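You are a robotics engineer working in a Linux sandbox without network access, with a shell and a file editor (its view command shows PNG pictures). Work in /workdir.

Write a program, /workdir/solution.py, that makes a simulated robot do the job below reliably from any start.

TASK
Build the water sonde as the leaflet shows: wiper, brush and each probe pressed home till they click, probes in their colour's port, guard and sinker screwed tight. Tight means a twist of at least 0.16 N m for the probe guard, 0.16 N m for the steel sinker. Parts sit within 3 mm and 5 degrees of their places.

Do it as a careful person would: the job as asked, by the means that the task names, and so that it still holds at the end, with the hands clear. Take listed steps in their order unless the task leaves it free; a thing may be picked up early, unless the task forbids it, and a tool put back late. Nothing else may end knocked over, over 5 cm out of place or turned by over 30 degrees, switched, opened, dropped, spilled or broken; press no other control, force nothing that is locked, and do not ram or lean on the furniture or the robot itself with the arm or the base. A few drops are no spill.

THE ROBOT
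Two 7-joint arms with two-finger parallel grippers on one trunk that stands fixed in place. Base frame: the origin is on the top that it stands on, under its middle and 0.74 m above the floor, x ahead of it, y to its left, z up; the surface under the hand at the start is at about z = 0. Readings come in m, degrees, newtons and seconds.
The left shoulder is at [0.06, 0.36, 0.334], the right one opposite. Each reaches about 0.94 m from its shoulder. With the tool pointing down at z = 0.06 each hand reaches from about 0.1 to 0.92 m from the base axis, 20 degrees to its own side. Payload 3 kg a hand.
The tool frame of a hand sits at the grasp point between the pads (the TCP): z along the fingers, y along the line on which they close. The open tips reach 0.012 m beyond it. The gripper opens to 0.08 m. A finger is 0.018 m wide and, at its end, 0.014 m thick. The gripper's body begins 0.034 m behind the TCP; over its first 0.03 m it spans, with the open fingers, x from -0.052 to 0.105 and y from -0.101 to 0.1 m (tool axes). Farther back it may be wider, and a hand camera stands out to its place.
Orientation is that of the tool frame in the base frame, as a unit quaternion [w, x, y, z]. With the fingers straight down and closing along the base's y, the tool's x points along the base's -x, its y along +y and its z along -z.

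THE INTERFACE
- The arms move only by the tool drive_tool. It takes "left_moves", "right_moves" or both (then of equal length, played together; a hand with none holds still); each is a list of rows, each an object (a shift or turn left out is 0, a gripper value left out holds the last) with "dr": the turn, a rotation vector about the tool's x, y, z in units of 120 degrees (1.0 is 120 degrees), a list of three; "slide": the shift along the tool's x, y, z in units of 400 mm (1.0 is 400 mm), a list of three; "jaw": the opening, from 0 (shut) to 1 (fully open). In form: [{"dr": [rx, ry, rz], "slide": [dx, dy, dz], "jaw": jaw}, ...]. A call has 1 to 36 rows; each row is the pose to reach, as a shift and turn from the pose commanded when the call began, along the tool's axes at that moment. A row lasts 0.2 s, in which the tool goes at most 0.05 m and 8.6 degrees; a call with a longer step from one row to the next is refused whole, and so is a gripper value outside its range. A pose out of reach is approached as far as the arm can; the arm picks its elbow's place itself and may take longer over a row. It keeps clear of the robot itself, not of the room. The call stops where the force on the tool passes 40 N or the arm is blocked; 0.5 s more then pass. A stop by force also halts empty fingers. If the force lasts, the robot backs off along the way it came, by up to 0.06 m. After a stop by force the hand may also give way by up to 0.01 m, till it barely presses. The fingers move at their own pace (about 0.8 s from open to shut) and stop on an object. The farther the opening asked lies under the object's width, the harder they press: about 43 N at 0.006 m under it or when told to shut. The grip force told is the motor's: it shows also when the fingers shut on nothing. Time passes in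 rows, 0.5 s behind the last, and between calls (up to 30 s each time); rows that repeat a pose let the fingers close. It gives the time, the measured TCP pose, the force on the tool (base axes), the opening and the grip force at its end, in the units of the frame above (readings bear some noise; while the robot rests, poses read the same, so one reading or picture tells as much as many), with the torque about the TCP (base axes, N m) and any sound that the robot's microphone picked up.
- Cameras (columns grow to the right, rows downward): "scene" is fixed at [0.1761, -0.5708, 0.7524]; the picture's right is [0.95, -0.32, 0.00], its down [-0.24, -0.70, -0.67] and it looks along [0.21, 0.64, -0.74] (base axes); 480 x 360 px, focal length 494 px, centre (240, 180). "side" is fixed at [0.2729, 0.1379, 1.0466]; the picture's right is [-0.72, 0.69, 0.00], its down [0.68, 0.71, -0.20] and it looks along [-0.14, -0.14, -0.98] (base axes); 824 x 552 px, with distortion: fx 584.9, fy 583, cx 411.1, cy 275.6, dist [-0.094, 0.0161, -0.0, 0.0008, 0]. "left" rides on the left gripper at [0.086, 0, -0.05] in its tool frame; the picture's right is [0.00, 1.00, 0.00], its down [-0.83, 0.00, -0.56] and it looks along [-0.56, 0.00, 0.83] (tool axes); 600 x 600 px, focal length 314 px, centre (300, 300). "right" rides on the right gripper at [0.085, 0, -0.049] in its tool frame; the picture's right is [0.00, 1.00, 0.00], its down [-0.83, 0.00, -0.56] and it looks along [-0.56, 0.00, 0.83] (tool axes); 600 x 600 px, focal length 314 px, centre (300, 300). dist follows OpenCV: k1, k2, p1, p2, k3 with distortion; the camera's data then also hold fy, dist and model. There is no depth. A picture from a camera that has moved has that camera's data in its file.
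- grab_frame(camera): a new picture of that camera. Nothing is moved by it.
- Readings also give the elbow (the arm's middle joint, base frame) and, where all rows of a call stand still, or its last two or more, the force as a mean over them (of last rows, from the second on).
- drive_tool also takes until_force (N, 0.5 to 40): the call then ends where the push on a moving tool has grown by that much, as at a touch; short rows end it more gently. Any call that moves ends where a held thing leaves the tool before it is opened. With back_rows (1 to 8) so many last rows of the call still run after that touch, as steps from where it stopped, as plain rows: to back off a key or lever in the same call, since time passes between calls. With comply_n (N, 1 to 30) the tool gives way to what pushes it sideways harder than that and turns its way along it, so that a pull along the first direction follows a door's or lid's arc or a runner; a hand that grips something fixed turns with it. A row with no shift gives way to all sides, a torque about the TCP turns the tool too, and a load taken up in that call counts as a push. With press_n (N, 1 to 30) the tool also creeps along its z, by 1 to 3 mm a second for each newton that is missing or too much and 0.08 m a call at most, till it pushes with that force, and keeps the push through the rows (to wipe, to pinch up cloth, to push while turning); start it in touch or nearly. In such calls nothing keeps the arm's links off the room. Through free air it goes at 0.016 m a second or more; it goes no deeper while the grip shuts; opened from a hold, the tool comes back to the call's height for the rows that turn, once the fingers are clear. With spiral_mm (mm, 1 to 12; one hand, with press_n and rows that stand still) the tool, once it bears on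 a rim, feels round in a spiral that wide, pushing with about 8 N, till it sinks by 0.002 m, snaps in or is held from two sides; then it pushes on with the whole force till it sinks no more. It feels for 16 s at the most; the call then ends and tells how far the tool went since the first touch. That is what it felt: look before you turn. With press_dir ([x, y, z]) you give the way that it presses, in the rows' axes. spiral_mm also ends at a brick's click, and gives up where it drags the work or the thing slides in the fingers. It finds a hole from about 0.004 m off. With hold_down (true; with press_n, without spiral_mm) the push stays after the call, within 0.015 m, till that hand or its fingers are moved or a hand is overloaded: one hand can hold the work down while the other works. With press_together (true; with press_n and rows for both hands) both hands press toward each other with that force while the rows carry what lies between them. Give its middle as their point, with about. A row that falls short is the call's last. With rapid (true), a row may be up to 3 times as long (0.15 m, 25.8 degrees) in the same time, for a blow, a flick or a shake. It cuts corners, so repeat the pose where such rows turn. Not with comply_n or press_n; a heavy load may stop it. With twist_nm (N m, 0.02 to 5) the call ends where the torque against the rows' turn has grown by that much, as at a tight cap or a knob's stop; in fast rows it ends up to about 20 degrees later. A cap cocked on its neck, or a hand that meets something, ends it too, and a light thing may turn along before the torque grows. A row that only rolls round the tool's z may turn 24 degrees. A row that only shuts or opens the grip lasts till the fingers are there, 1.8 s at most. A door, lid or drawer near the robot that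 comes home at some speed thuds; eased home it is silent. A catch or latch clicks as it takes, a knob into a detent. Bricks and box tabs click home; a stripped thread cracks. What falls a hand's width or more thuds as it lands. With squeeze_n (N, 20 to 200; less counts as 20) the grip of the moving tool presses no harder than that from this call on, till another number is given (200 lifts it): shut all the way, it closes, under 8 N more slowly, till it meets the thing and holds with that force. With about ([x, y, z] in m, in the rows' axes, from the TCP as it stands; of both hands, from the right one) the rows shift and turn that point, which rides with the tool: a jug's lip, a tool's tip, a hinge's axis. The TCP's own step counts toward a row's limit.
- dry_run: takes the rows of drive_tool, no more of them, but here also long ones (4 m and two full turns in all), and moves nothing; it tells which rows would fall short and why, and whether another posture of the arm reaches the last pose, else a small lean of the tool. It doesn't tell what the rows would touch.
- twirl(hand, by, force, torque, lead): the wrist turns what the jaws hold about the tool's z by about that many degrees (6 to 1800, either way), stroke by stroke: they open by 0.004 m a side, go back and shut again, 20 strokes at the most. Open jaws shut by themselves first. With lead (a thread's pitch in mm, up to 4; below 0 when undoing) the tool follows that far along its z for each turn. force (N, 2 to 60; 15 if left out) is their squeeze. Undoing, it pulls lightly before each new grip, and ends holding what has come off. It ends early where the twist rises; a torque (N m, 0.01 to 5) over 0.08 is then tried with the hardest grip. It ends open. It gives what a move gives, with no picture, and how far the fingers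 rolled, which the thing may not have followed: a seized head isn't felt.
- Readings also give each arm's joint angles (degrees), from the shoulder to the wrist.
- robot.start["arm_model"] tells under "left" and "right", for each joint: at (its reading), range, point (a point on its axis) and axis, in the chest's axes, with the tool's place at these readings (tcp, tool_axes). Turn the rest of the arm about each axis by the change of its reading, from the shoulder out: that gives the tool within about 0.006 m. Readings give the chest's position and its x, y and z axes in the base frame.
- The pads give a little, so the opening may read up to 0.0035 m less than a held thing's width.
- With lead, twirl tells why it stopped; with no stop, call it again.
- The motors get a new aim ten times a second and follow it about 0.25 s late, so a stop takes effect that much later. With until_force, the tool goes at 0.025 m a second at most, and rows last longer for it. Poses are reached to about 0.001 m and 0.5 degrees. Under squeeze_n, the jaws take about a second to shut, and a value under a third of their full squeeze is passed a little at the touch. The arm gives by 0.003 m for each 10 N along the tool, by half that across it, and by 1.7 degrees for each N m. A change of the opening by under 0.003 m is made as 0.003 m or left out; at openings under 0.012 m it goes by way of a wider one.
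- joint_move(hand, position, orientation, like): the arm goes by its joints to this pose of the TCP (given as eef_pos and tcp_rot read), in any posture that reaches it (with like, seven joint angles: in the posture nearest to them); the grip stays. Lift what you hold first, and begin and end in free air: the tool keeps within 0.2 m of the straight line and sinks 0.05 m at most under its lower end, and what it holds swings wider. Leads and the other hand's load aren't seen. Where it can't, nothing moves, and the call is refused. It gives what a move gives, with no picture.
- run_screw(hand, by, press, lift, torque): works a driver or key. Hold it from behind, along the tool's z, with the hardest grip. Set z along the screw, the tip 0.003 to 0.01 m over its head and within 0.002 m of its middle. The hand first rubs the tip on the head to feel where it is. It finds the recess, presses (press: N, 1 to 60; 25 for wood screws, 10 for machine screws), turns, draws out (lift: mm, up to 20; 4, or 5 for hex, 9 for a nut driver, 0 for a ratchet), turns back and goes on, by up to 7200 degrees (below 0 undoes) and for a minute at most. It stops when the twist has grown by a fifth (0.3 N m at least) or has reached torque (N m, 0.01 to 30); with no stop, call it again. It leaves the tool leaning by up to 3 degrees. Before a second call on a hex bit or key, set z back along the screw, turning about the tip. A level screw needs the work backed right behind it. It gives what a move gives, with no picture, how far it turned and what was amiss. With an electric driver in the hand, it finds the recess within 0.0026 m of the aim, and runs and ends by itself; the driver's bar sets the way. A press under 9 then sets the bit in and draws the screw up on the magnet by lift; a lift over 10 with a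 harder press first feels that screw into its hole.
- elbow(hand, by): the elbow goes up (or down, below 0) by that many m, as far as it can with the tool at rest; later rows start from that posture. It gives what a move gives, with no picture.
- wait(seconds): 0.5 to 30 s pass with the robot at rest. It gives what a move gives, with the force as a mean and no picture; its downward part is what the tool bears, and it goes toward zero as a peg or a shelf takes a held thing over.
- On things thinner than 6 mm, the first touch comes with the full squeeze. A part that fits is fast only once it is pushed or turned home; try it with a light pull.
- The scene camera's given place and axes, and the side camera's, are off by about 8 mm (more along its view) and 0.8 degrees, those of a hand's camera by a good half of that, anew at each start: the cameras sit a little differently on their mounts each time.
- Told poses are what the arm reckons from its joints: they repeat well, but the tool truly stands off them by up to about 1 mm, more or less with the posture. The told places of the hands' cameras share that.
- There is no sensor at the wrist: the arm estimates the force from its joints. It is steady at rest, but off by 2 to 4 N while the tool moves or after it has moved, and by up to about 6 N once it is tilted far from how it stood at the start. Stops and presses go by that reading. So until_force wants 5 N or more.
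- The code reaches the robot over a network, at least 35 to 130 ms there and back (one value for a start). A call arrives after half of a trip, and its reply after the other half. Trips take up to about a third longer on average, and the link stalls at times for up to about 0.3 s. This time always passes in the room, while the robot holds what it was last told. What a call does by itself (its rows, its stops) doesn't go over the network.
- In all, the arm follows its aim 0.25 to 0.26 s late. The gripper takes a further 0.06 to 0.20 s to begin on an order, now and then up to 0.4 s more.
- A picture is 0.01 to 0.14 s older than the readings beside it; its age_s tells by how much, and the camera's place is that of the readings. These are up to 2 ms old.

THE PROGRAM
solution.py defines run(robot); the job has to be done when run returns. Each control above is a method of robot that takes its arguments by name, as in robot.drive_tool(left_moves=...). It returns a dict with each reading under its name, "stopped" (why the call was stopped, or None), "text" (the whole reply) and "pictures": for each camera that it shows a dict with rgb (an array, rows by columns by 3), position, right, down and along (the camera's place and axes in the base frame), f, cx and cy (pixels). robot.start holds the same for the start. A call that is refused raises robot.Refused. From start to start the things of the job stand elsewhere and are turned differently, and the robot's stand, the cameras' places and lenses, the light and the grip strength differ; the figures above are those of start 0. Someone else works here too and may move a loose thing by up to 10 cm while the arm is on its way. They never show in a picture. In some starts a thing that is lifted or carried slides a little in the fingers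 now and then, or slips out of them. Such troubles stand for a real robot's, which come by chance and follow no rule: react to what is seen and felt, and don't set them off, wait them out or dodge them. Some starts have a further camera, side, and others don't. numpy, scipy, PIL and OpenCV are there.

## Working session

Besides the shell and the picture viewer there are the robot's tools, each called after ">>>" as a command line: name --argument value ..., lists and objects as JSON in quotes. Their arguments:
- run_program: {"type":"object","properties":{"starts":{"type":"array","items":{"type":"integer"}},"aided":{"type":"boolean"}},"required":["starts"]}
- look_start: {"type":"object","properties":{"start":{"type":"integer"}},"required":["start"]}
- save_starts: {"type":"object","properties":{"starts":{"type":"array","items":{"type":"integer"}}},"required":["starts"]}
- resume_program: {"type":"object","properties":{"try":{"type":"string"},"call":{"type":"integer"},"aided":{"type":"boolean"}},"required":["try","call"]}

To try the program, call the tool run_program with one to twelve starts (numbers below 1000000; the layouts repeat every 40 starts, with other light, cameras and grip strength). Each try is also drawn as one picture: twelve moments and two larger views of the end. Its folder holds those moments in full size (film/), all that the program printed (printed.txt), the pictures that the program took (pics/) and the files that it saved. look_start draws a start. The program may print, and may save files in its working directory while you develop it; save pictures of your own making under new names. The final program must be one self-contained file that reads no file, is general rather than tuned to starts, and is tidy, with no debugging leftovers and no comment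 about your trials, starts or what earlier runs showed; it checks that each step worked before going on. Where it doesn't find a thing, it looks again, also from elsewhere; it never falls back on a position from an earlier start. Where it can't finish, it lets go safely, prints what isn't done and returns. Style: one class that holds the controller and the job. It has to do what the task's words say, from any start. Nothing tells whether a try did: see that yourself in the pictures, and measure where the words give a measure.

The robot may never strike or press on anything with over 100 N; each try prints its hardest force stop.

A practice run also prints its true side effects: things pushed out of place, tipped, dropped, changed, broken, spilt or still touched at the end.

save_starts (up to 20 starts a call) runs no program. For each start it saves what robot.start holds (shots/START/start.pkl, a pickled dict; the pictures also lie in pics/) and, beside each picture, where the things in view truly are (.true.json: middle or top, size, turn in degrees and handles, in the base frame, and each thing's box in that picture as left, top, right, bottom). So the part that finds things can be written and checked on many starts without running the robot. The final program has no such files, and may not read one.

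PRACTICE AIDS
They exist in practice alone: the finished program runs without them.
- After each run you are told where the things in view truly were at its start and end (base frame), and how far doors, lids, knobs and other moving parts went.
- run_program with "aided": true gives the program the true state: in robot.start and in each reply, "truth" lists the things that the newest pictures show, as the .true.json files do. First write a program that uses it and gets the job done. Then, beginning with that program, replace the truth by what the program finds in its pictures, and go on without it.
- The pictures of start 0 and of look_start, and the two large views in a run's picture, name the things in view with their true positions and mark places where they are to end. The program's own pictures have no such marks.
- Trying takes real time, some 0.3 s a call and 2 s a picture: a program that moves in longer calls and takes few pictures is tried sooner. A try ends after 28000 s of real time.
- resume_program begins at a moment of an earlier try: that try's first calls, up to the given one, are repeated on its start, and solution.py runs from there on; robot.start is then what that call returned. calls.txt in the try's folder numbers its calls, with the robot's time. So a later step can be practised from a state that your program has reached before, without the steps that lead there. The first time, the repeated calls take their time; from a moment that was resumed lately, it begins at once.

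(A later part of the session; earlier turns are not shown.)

View /tmp/m1.png

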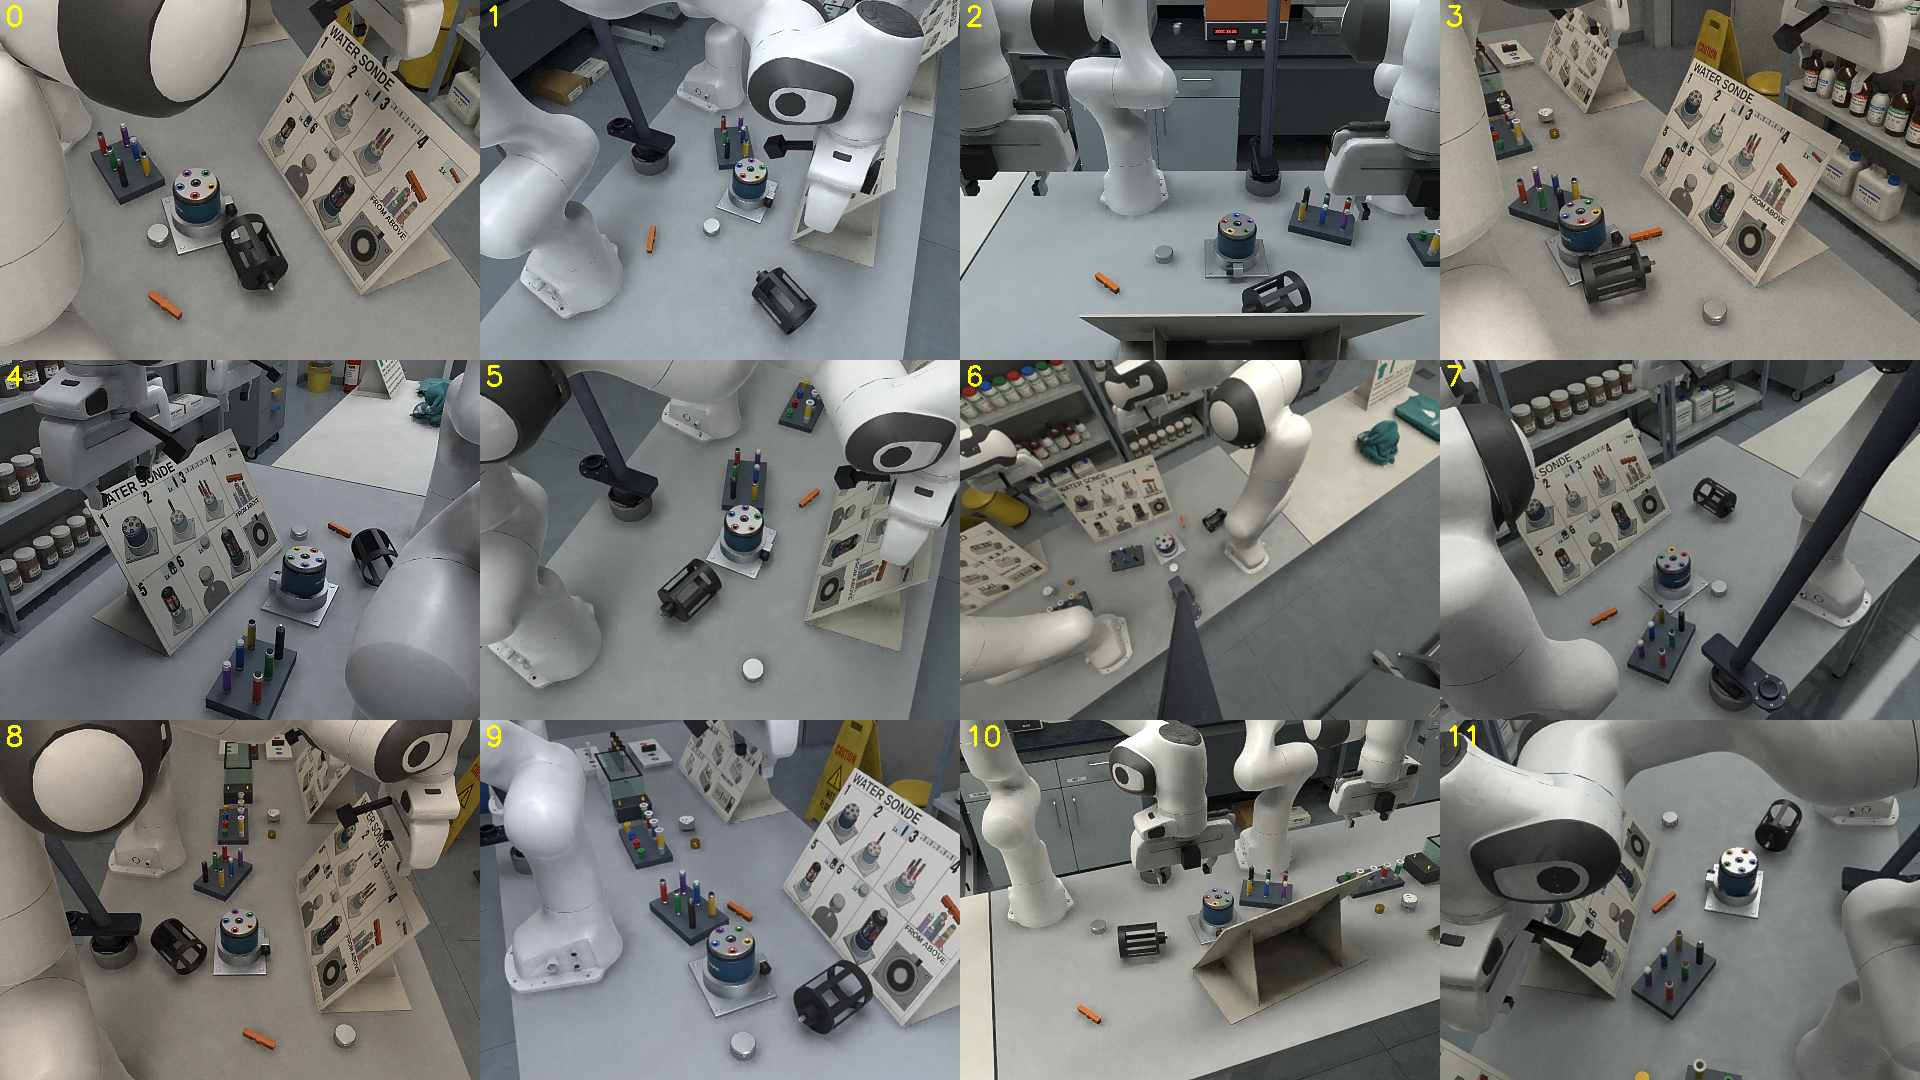

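View /tmp/m2.png

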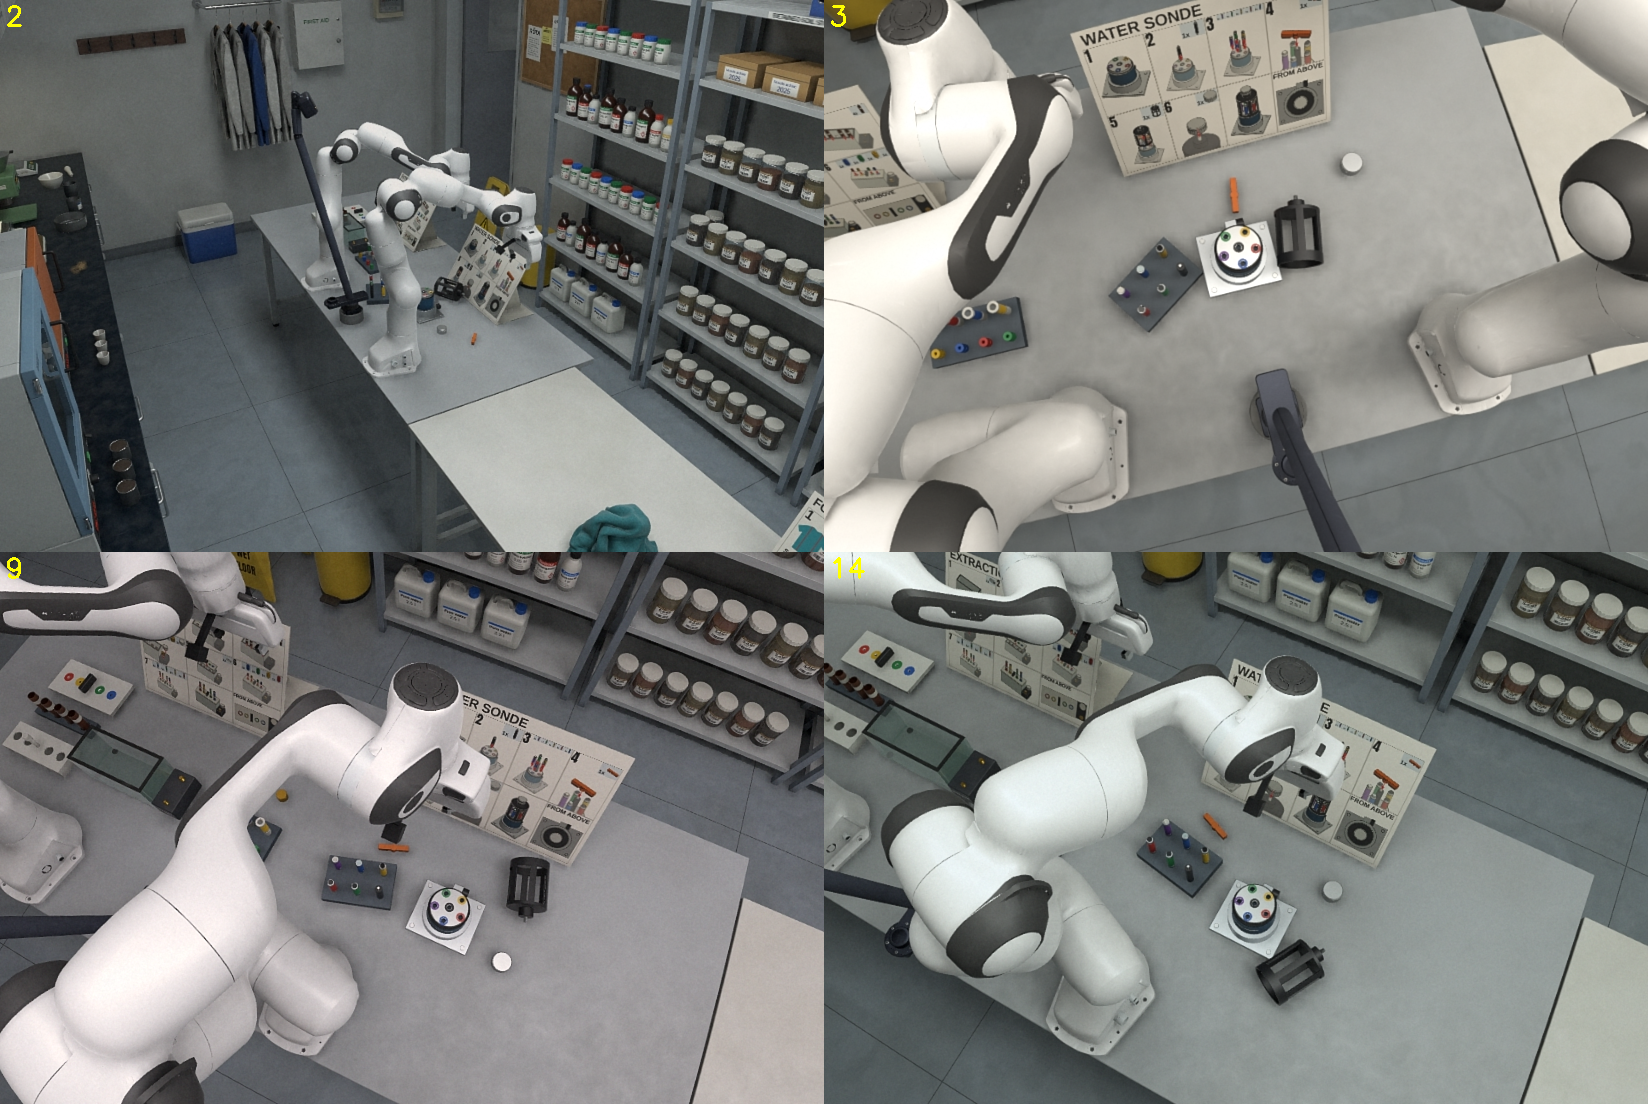

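```bash
mkdir -p /workdir/dev; cd /workdir; cat > dev/base.py <<'E'
import numpy as np, cv2, pickle, json
from scipy.spatial.transform import Rotation as Rot
def q2R(q): return Rot.from_quat([q[1],q[2],q[3],q[0]]).as_matrix()
def R2q(R):
    q=Rot.from_matrix(R).as_quat(); return [float(q[3]),float(q[0]),float(q[1]),float(q[2])]
def rot(axis,deg):
    a=np.array(axis,float); return Rot.from_rotvec(a/np.linalg.norm(a)*np.radians(deg)).as_matrix()
DOWN=np.diag([-1.,1,-1])
def down(yaw=0,pitch=0): return rot([0,0,1],yaw)@rot([0,1,0],-pitch)@DOWN
CAM=np.array([0.0855,0,-0.0495]); ALONG=np.array([-0.562,0,0.827])
class B:
    def __init__(s,robot):
        s.r=robot; s.last=robot.start; s.n=0
        s.cmd={h:(np.array(s.last[h+'_eef_pos']),q2R(s.last[h+'_tcp_rot'])) for h in('left','right')}
    def pose(s,h): return np.array(s.last[h+'_eef_pos']),q2R(s.last[h+'_tcp_rot'])
    def sync(s,h): s.cmd[h]=s.pose(h)
    def rows(s,h,p,R,step=0.04,ang=8,jaw=None,hold=0):
        p0,R0=s.cmd[h]; d=R0.T@(np.array(p)-p0); rv=Rot.from_matrix(R0.T@R).as_rotvec()
        n=max(1,int(np.ceil(max(np.linalg.norm(d)/step,np.degrees(np.linalg.norm(rv))/ang))))
        out=[]
        for k in list(range(1,n+1))+[n]*hold:
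            r={'dr':(np.degrees(rv)*k/n/120).tolist(),'slide':(d*k/n/0.4).tolist()}
            if jaw is not None: r['jaw']=jaw
            out.append(r)
        return out
    def move(s,h,p,R,step=0.04,ang=8,jaw=None,hold=0,**kw):
        rows=s.rows(h,p,R,step,ang,jaw,hold)
        if len(rows)>36:
            p0,R0=s.cmd[h]; rv=Rot.from_matrix(R0.T@R).as_rotvec()
            s.move(h,(p0+p)/2,R0@Rot.from_rotvec(rv/2).as_matrix(),step,ang,jaw,0,**kw)
            if s.last['stopped']: return s.last
            return s.move(h,p,R,step,ang,jaw,hold,**kw)
        s.last=s.r.drive_tool(**{h+'_moves':rows},**kw)
        s.cmd[h]=(np.array(p,float),R)
        if s.last['stopped'] or 'press_n' in kw or 'comply_n' in kw: s.sync(h)
        return s.last
    def view(s,h,target,dist,yaw=0,pitch=0):
        R=down(yaw,pitch); p=np.array(target)-dist*(R@ALONG)-R@CAM
        return p,R
    def pic(s,cam,name=None):
        r=s.r.grab_frame(camera=cam); pc=r['pictures'][cam]
        if name: pickle.dump({'pic':pc,'truth':r.get('truth'),'state':{k:v for k,v in s.last.items() if k not in('pictures','arm_model')}},open(name+'.pkl','wb')); cv2.imwrite(name+'.png',pc['rgb'][...,::-1])
        return pc
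    def show(s,tag,h):
        l=s.last; print(tag,'t',l['time'],'p',l[h+'_eef_pos'],'F',l[h+'_force'],'T',l[h+'_wrist_torque'],'gap',l[h+'_finger_gap'],'gf',l[h+'_grasp_force'],'q',l[h+'_joint angles'],'stop',l['stopped'])
E
cat > dev/ex1.py <<'E'
def run(robot):
    b=B(robot)
    print([a for a in dir(robot) if not a.startswith('_')])
    print(json.dumps(robot.start.get('truth')))
    h='right'
    b.move(h,[0.35,-0.05,0.36],down()); print(b.last['text']); print(b.last.keys(), b.last['pictures'].keys())
    for i,(y,z) in enumerate([(0.09,0.17),(-0.02,0.17),(-0.14,0.17)]):
        p,R=b.view(h,[0.56,y,z],0.22,5,15); b.move(h,p,R); b.show('v',h); b.pic(h,f'leaf{i}')
    r=robot.grab_frame(camera='right'); print(r.keys(), r['text'], r.get('truth'))
    b.move(h,[0.33,-0.02,0.3],down())
    for i,(t,d,yaw,pitch) in enumerate([([0.29,-0.01,0.09],0.14,0,0),([0.29,-0.01,0.09],0.2,0,-25),([0.18,0.16,0.08],0.17,30,0),([0.354,-0.145,0.05],0.17,0,0),([0.354,-0.145,0.05],0.17,-70,0),([0.186,-0.161,0.01],0.12,0,0),([0.207,-0.021,0.02],0.2,0,-15)]):
        p,R=b.view(h,t,d,yaw,pitch)
        p0,R0=b.cmd[h]
        b.move(h,[p0[0],p0[1],max(p0[2],0.2)],R0); b.move(h,[p[0],p[1],max(p[2],0.2)],R); b.move(h,p,R); b.show('v',h); b.pic(h,f'v{i}')
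E
cat dev/base.py dev/ex1.py > solution.py
```

```text
(no output)
```

>>> run_program --starts '[0]' --aided true

```text
start 0: the program ran to its end; ended at 37 s after 37 calls; force stops 0; side effects: none; picture: runs/004_start0/film.png
truly, at the start (base frame, m): wiper motor middle [0.17, 0.113, 0.052], turned -76.0 degrees; acidity probe middle [0.206, 0.174, 0.047], turned -76.0 degrees; conductivity probe middle [0.146, 0.211, 0.047], turned -76.0 degrees; oxygen probe middle [0.218, 0.125, 0.047], turned -76.0 degrees; turbidity probe middle [0.158, 0.162, 0.047], turned -76.0 degrees; nitrate probe middle [0.195, 0.222, 0.047], turned -76.0 degrees; wiper brush middle [0.186, -0.161, 0.008], turned 125.0 degrees; probe guard middle [0.354, -0.145, 0.043], turned -6.0 degrees; steel sinker middle [0.207, -0.021, 0.011], turned 79.0 degrees; leaflet middle [0.585, -0.033, 0.133], turned -85.0 degrees; bleed knob middle [0.39, 0.46, 0.01], turned -90.0 degrees; vacuum gauge middle [0.4, 0.55, 0.017], turned -90.0 degrees; cartridge block middle [0.27, 0.51, 0.009], turned -90.0 degrees
truly, at the end (base frame, m): wiper motor middle [0.17, 0.113, 0.052], turned -76.0 degrees; acidity probe middle [0.206, 0.174, 0.047], turned -76.0 degrees; conductivity probe middle [0.146, 0.211, 0.047], turned -76.0 degrees; oxygen probe middle [0.218, 0.125, 0.047], turned -76.0 degrees; turbidity probe middle [0.158, 0.162, 0.047], turned -76.0 degrees; nitrate probe middle [0.195, 0.222, 0.047], turned -76.0 degrees; wiper brush middle [0.186, -0.161, 0.008], turned 125.0 degrees; probe guard middle [0.354, -0.145, 0.043], turned -6.0 degrees; steel sinker middle [0.207, -0.021, 0.011], turned 79.0 degrees; probe block middle [0.182, 0.168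, 0.011], turned -76.0 degrees; bleed knob middle [0.39, 0.46, 0.01], turned -90.0 degrees; vacuum gauge middle [0.4, 0.55, 0.017], turned -90.0 degrees; leaflet middle [0.585, -0.033, 0.133], turned -85.0 degrees; cartridge block middle [0.27, 0.51, 0.009], turned -90.0 degrees
': 0, 'foot_top_z': [0.01, 0.084]}, {'name': 'oxygen probe', 'centre': [0.218, 0.125, 0.047], 'size': [0.014, 0.014, 0.074], 'yaw': -76.0, 'tilt': 0, 'foot_top_z': [0.01, 0.084]}, {'name': 'turbidity probe', 'centre': [0.158, 0.162, 0.047], 'size': [0.014, 0.014, 0.074], 'yaw': -76.0, 'tilt': 0, 'foot_top_z': [0.01, 0.084]}, {'name': 'nitrate probe', 'centre': [0.195, 0.222, 0.047], 'size': [0.014, 0.014, 0.074], 'yaw': -76.0, 'tilt': 0, 'foot_top_z': [0.01, 0.084]}, {'name': 'wiper brush', 'centre': [0.186, -0.161, 0.008], 'size': [0.068, 0.015, 0.015], 'yaw': 125.0, 'tilt': 0, 'foot_top_z': [0.0, 0.015]}, {'name': 'probe guard', 'centre': [0.354, -0.145, 0.043], 'size': [0.085, 0.085, 0.131], 'yaw': -6.0, 'tilt': 90, 'foot_top_z': [0.0, 0.085]}, {'name': 'steel sinker', 'centre': [0.207, -0.021, 0.011], 'size': [0.042, 0.042, 0.022], 'yaw': 79.0, 'tilt': 0, 'foot_top_z': [0.0, 0.022]}, {'name': 'leaflet', 'centre': [0.585, -0.033, 0.133], 'size': [0.42, 0.193, 0.265], 'yaw': -85.0, 'tilt': 0, 'foot_top_z': [0.0, 0.265]}, {'name': 'bleed knob', 'centre': [0.39, 0.46, 0.01], 'size': [0.026, 0.026, 0.019], 'yaw': -90.0, 'tilt': 0, 'foot_top_z': [0.0, 0.019]}, {'name': 'vacuum gauge', 'centre': [0.4, 0.55, 0.017], 'size': [0.044, 0.044, 0.033], 'yaw': -90.0, 'tilt': 0, 'foot_top_z': [0.0, 0.033]}, {'name': 'cartridge block', 'centre': [0.27, 0.51, 0.009], 'size': [0.18, 0.095, 0.018], 'yaw': -90.0, 'tilt': 0, 'foot_top_z': [0.0, 0.018]}]
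v t 12.8 p [0.2969, -0.0101, 0.1562] F [0.7, 0.6, 1.5] T [-0.26, 0.15, 0.3] gap 0.08 gf 0.1 q [35.2, -2.5, 21.0, 152.0, 1.9, 30.4, 54.5] stop None
v t 16.1 p [0.3145, -0.0095, 0.2069] F [-1.1, 0.8, 0.1] T [-0.21, -0.09, 0.1] gap 0.08 gf 0.2 q [33.5, 0.5, 13.9, 136.4, 20.3, 62.1, 34.8] stop None
v t 19.7 p [0.1705, 0.1557, 0.1714] F [1.5, -0.4, 2.0] T [0.09, 0.12, 0.16] gap 0.08 gf 0.0 q [50.7, 11.6, 27.1, 131.5, -8.4, 38.4, 53.9] stop None
v t 24.1 p [0.3439, -0.1446, 0.1411] F [-0.8, 1.3, 2.1] T [-0.06, 0.06, 0.05] gap 0.08 gf 0.1 q [30.9, -9.7, 6.9, 164.1, 2.6, 25.5, 35.3] stop None
v t 28.5 p [0.3509, -0.1348, 0.141] F [0.4, 1.4, 1.3] T [-0.2, 0.01, 0.06] gap 0.08 gf 0.0 q [17.1, -8.2, 22.2, 161.8, 7.2, 26.3, 102.6] stop None
v t 33.1 p [0.2049, -0.1598, 0.189] F [-0.6, 0.3, 2.7] T [-0.14, -0.06, 0.12] gap 0.08 gf 0.1 q [-3.0, -98.7, 74.8, 173.7, 75.5, 100.6, 3.1] stop None
v t 37.0 p [0.212, -0.0193, 0.2679] F [1.2, 0.5, 0.2] T [-0.06, 0.14, 0.22] gap 0.08 gf 0.1 q [-18.5, -64.8, 66.7, 144.3, 60.5, 96.9, 14.1] stop None
```

```bash
cd /workdir; ls runs/004_start0 runs/004_start0/pics | head -70; cut -c1-400 runs/004_start0/printed.txt | head -50; cat runs/004_start0/calls.txt | cut -c1-200 | head; python3 -c "
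import cv2,numpy as np
ims=[cv2.imread(f'runs/004_start0/leaf{i}.png')[::-1,::-1] for i in range(3)]
cv2.imwrite('/tmp/m.png',np.hstack(ims))
ims=[cv2.imread(f'runs/004_start0/v{i}.png')[::-1,::-1] for i in range(6)]
cv2.imwrite('/tmp/m2.png',np.vstack([np.hstack(ims[:3]),np.hstack(ims[3:])]))
"
```

```text
runs/004_start0:
calls.txt
film
film.png
leaf0.pkl
leaf0.png
leaf1.pkl
leaf1.png
leaf2.pkl
leaf2.png
pics
printed.txt
solution.py
v0.pkl
v0.png
v1.pkl
v1.png
v2.pkl
v2.png
v3.pkl
v3.png
v4.pkl
v4.png
v5.pkl
v5.png
v6.pkl
v6.png

runs/004_start0/pics:
000_left.json
000_left.png
000_right.json
000_right.png
000_scene.json
000_scene.png
000_side.json
000_side.png
003_right.json
003_right.png
006_right.json
006_right.png
008_right.json
008_right.png
009_right.json
009_right.png
015_right.json
015_right.png
020_right.json
020_right.png
024_right.json
024_right.png
029_right.json
029_right.png
034_right.json
034_right.png
038_right.json
038_right.png
043_right.json
043_right.png
['Refused', 'start']
[{"name": "wiper motor", "centre": [0.17, 0.113, 0.052], "size": [0.015, 0.015, 0.084], "yaw": -76.0, "tilt": 0, "foot_top_z": [0.01, 0.094]}, {"name": "acidity probe", "centre": [0.206, 0.174, 0.047], "size": [0.014, 0.014, 0.074], "yaw": -76.0, "tilt": 0, "foot_top_z": [0.01, 0.084]}, {"name": "conductivity probe", "centre": [0.146, 0.211, 0.047], "size": [0.014, 0.014, 0.074], "yaw": -76.0, "ti
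time: 1.8
left_eef_pos: [0.4727, 0.3528, 0.3411]
left_tcp_rot: [0.0, 0.0, 1.0, 0.0]
left_force: [-0.2, -0.1, 0.3]
left_wrist_torque: [0.02, 0.0, 0.02]
left_finger_gap: 0.08
left_grasp_force: 0.1
left_joint angles: [0.4, -23.9, 0.5, 142.1, 0.2, 61.9, 0.7]
left_elbow: [0.007, 0.3599, 0.6558]
right_eef_pos: [0.3497, -0.0506, 0.3601]
right_tcp_rot: [0.002, 0.0, 1.0, 0.0]
right_force: [-0.1, 1.4, 0.9]
right_wrist_torque: [-0.05, 0.07, 0.26]
right_finger_gap: 0.08
right_grasp_force: 0.0
right_joint angles: [33.5, -23.5, 12.2, 138.3, 5.2, 64.6, 42.5]
right_elbow: [0.0069, -0.3739, 0.6558]
right joints allow a turn about the tool's z of: [80.0, -310.0]
chest position: [0.0001, 0.0001, 0.334]
chest axes: [[1.0, 0.0, 0.0], [0.0, 1.0, 0.0], [0.0, 0.0, 1.0]]
dict_keys(['stopped', 'text', 'time', 'left_eef_pos', 'left_tcp_rot', 'left_force', 'left_wrist_torque', 'left_finger_gap', 'left_grasp_force', 'left_joint angles', 'left_elbow', 'right_eef_pos', 'right_tcp_rot', 'right_force', 'right_wrist_torque', 'right_finger_gap', 'right_grasp_force', 'right_joint angles', 'right_elbow', "right joints allow a turn about the tool's z of", 'chest position', 'ch
v t 3.6 p [0.4883, 0.0837, 0.2878] F [-1.5, -0.1, 0.8] T [-0.06, -0.16, 0.13] gap 0.08 gf 0.0 q [31.9, 9.8, 16.6, 116.2, -18.4, 44.9, 55.0] stop None
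v t 5.7 p [0.4891, -0.0259, 0.288] F [-1.5, 0.9, 0.9] T [-0.05, 0.05, 0.12] gap 0.08 gf 0.1 q [26.2, -2.9, 13.1, 132.6, -12.5, 38.6, 43.4] stop None
v t 7.1 p [0.4892, -0.1459, 0.288] F [-1.0, 1.1, 1.6] T [-0.03, -0.03, 0.06] gap 0.08 gf 0.1 q [22.1, -14.3, 5.4, 145.7, -7.4, 34.8, 28.0] stop None
dict_keys(['stopped', 'text', 'taken', 'truth', 'pictures']) taken [{'name': 'wiper motor', 'centre': [0.17, 0.113, 0.052], 'size': [0.015, 0.015, 0.084], 'yaw': -76.0, 'tilt': 0, 'foot_top_z': [0.01, 0.094]}, {'name': 'acidity probe', 'centre': [0.206, 0.174, 0.047], 'size': [0.014, 0.014, 0.074], 'yaw': -76.0, 'tilt': 0, 'foot_top_z': [0.01, 0.084]}, {'name': 'conductivity probe', 'centre': [0.1
v t 12.8 p [0.2969, -0.0101, 0.1562] F [0.7, 0.6, 1.5] T [-0.26, 0.15, 0.3] gap 0.08 gf 0.1 q [35.2, -2.5, 21.0, 152.0, 1.9, 30.4, 54.5] stop None
v t 16.1 p [0.3145, -0.0095, 0.2069] F [-1.1, 0.8, 0.1] T [-0.21, -0.09, 0.1] gap 0.08 gf 0.2 q [33.5, 0.5, 13.9, 136.4, 20.3, 62.1, 34.8] stop None
v t 19.7 p [0.1705, 0.1557, 0.1714] F [1.5, -0.4, 2.0] T [0.09, 0.12, 0.16] gap 0.08 gf 0.0 q [50.7, 11.6, 27.1, 131.5, -8.4, 38.4, 53.9] stop None
v t 24.1 p [0.3439, -0.1446, 0.1411] F [-0.8, 1.3, 2.1] T [-0.06, 0.06, 0.05] gap 0.08 gf 0.1 q [30.9, -9.7, 6.9, 164.1, 2.6, 25.5, 35.3] stop None
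v t 28.5 p [0.3509, -0.1348, 0.141] F [0.4, 1.4, 1.3] T [-0.2, 0.01, 0.06] gap 0.08 gf 0.0 q [17.1, -8.2, 22.2, 161.8, 7.2, 26.3, 102.6] stop None
v t 33.1 p [0.2049, -0.1598, 0.189] F [-0.6, 0.3, 2.7] T [-0.14, -0.06, 0.12] gap 0.08 gf 0.1 q [-3.0, -98.7, 74.8, 173.7, 75.5, 100.6, 3.1] stop None
v t 37.0 p [0.212, -0.0193, 0.2679] F [1.2, 0.5, 0.2] T [-0.06, 0.14, 0.22] gap 0.08 gf 0.1 q [-18.5, -64.8, 66.7, 144.3, 60.5, 96.9, 14.1] stop None
1 1.8 s drive_tool
2 3.6 s drive_tool
3 3.7 s grab_frame
4 5.7 s drive_tool
5 5.7 s grab_frame
6 7.1 s drive_tool
7 7.2 s grab_frame
8 7.3 s grab_frame
9 9.9 s drive_tool
10 10.7 s drive_tool
```

View /tmp/m.png

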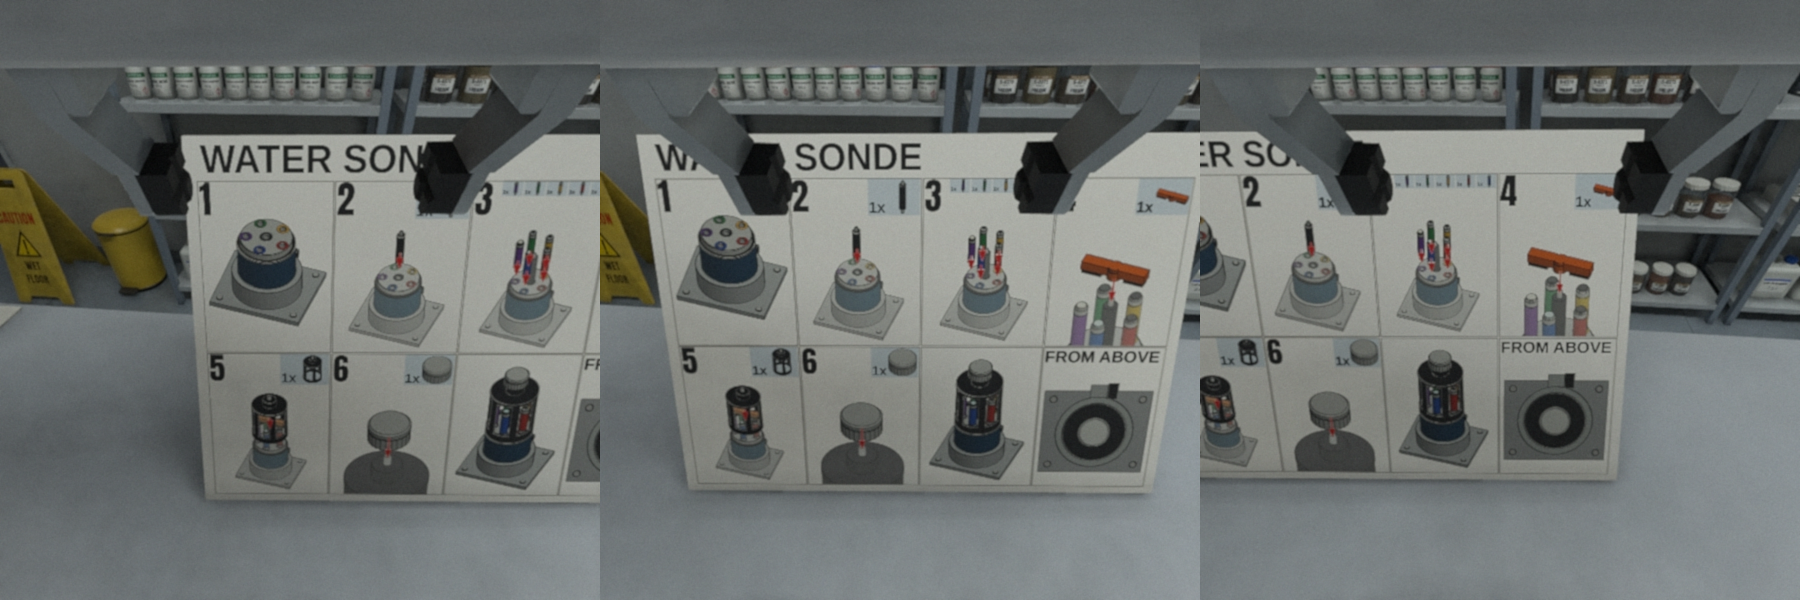

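View /tmp/m2.png

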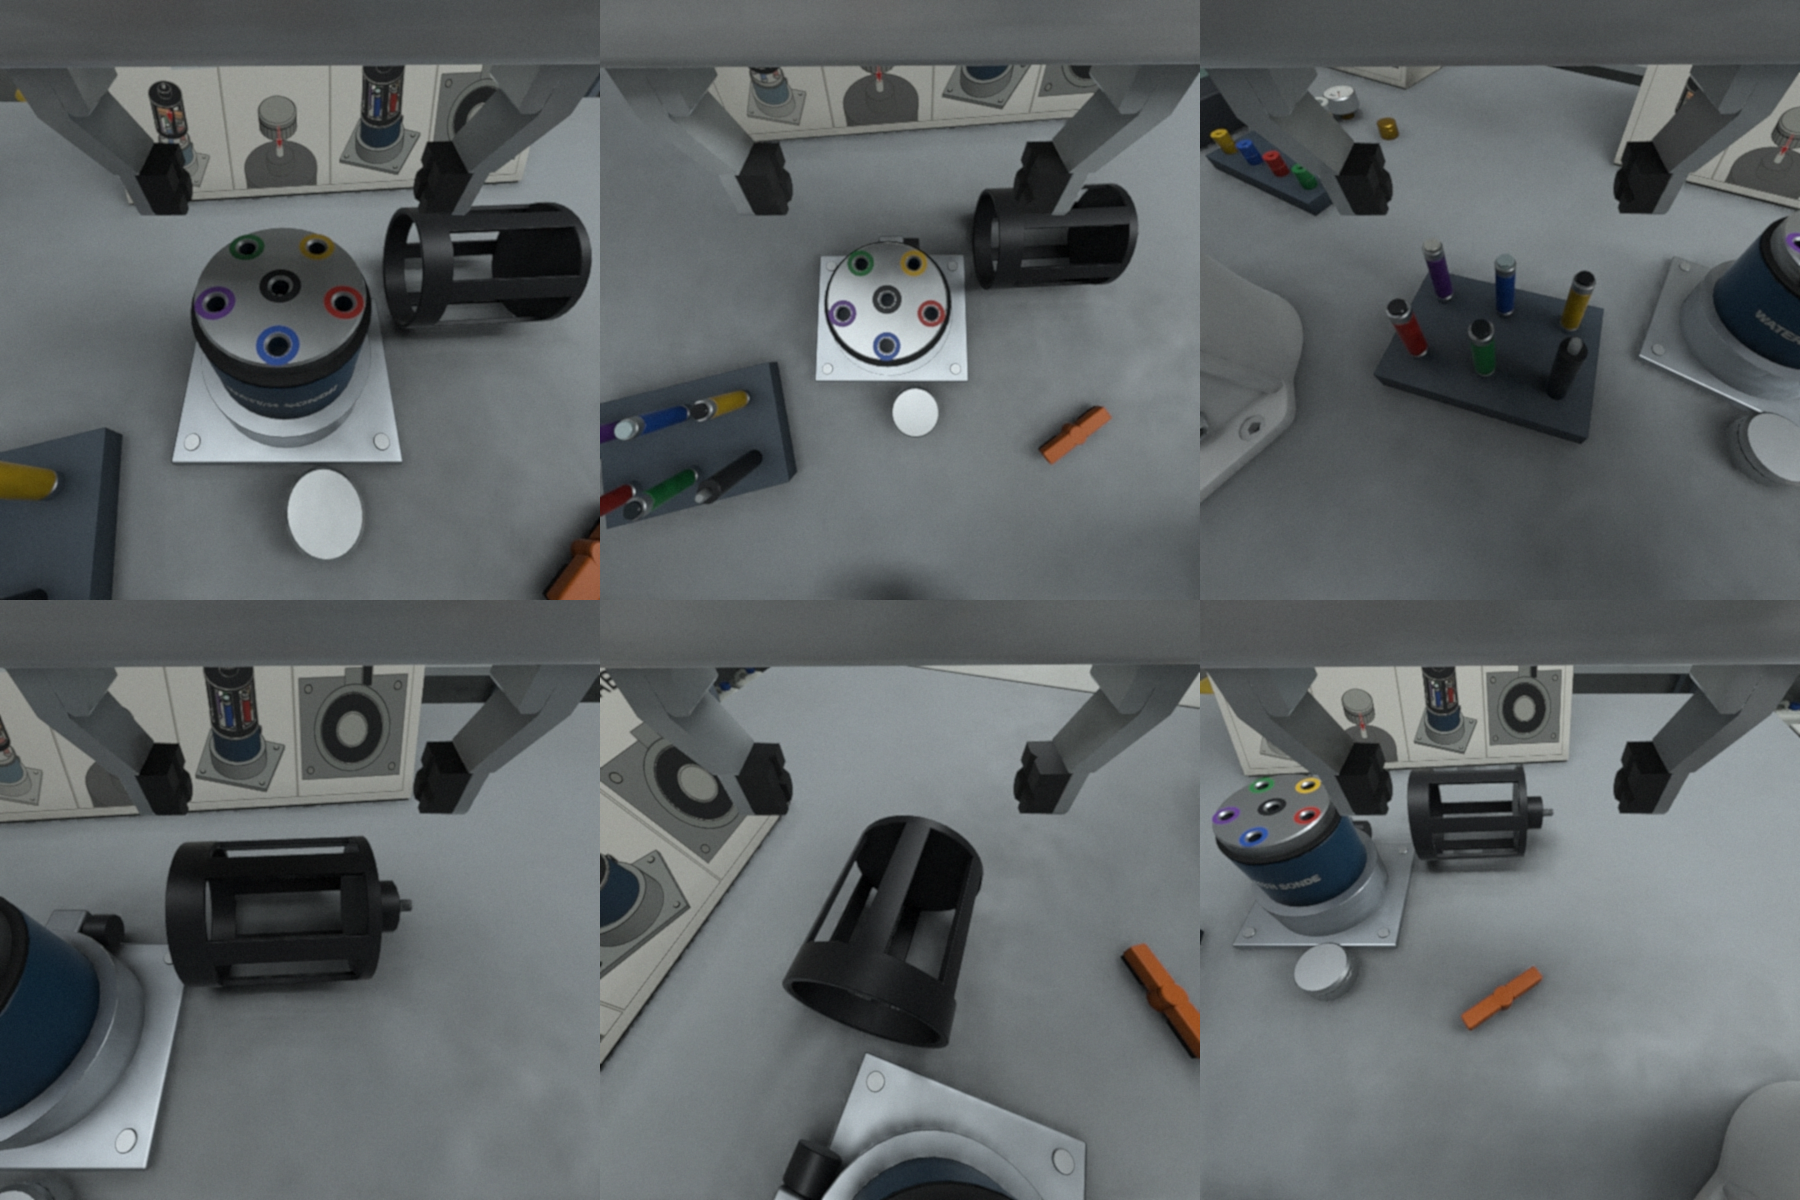

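```bash
cd /workdir; cat > dev/crop.py <<'E'
import sys,cv2,numpy as np
# usage: crop.py out gain file:x0,y0,w,h,scale ...   (pictures rotated by 180 if file ends with @)
out=sys.argv[1]; g=float(sys.argv[2]); ims=[]
for a in sys.argv[3:]:
    f,b=a.split(':'); x,y,w,h,s=[int(v) for v in b.split(',')]
    im=cv2.imread(f.rstrip('@'))
    if f.endswith('@'): im=im[::-1,::-1]
    c=cv2.resize(im[y:y+h,x:x+w],None,fx=s,fy=s,interpolation=cv2.INTER_CUBIC)
    ims.append((255*(c/255.)**g).astype(np.uint8))
H=max(i.shape[0] for i in ims)
cv2.imwrite(out,np.hstack([np.pad(i,((0,H-i.shape[0]),(0,4),(0,0))) for i in ims]))
E
R=runs/004_start0
python3 dev/crop.py /tmp/m.png 0.6 $R/v0.png@:170,200,220,220,3 $R/v2.png@:170,220,240,220,3 $R/leaf2.png@:290,170,150,180,4
python3 dev/crop.py /tmp/m2.png 0.5 $R/v3.png@:150,130,340,280,3 $R/v4.png@:160,200,250,260,3 
```

```text
(no output)
```

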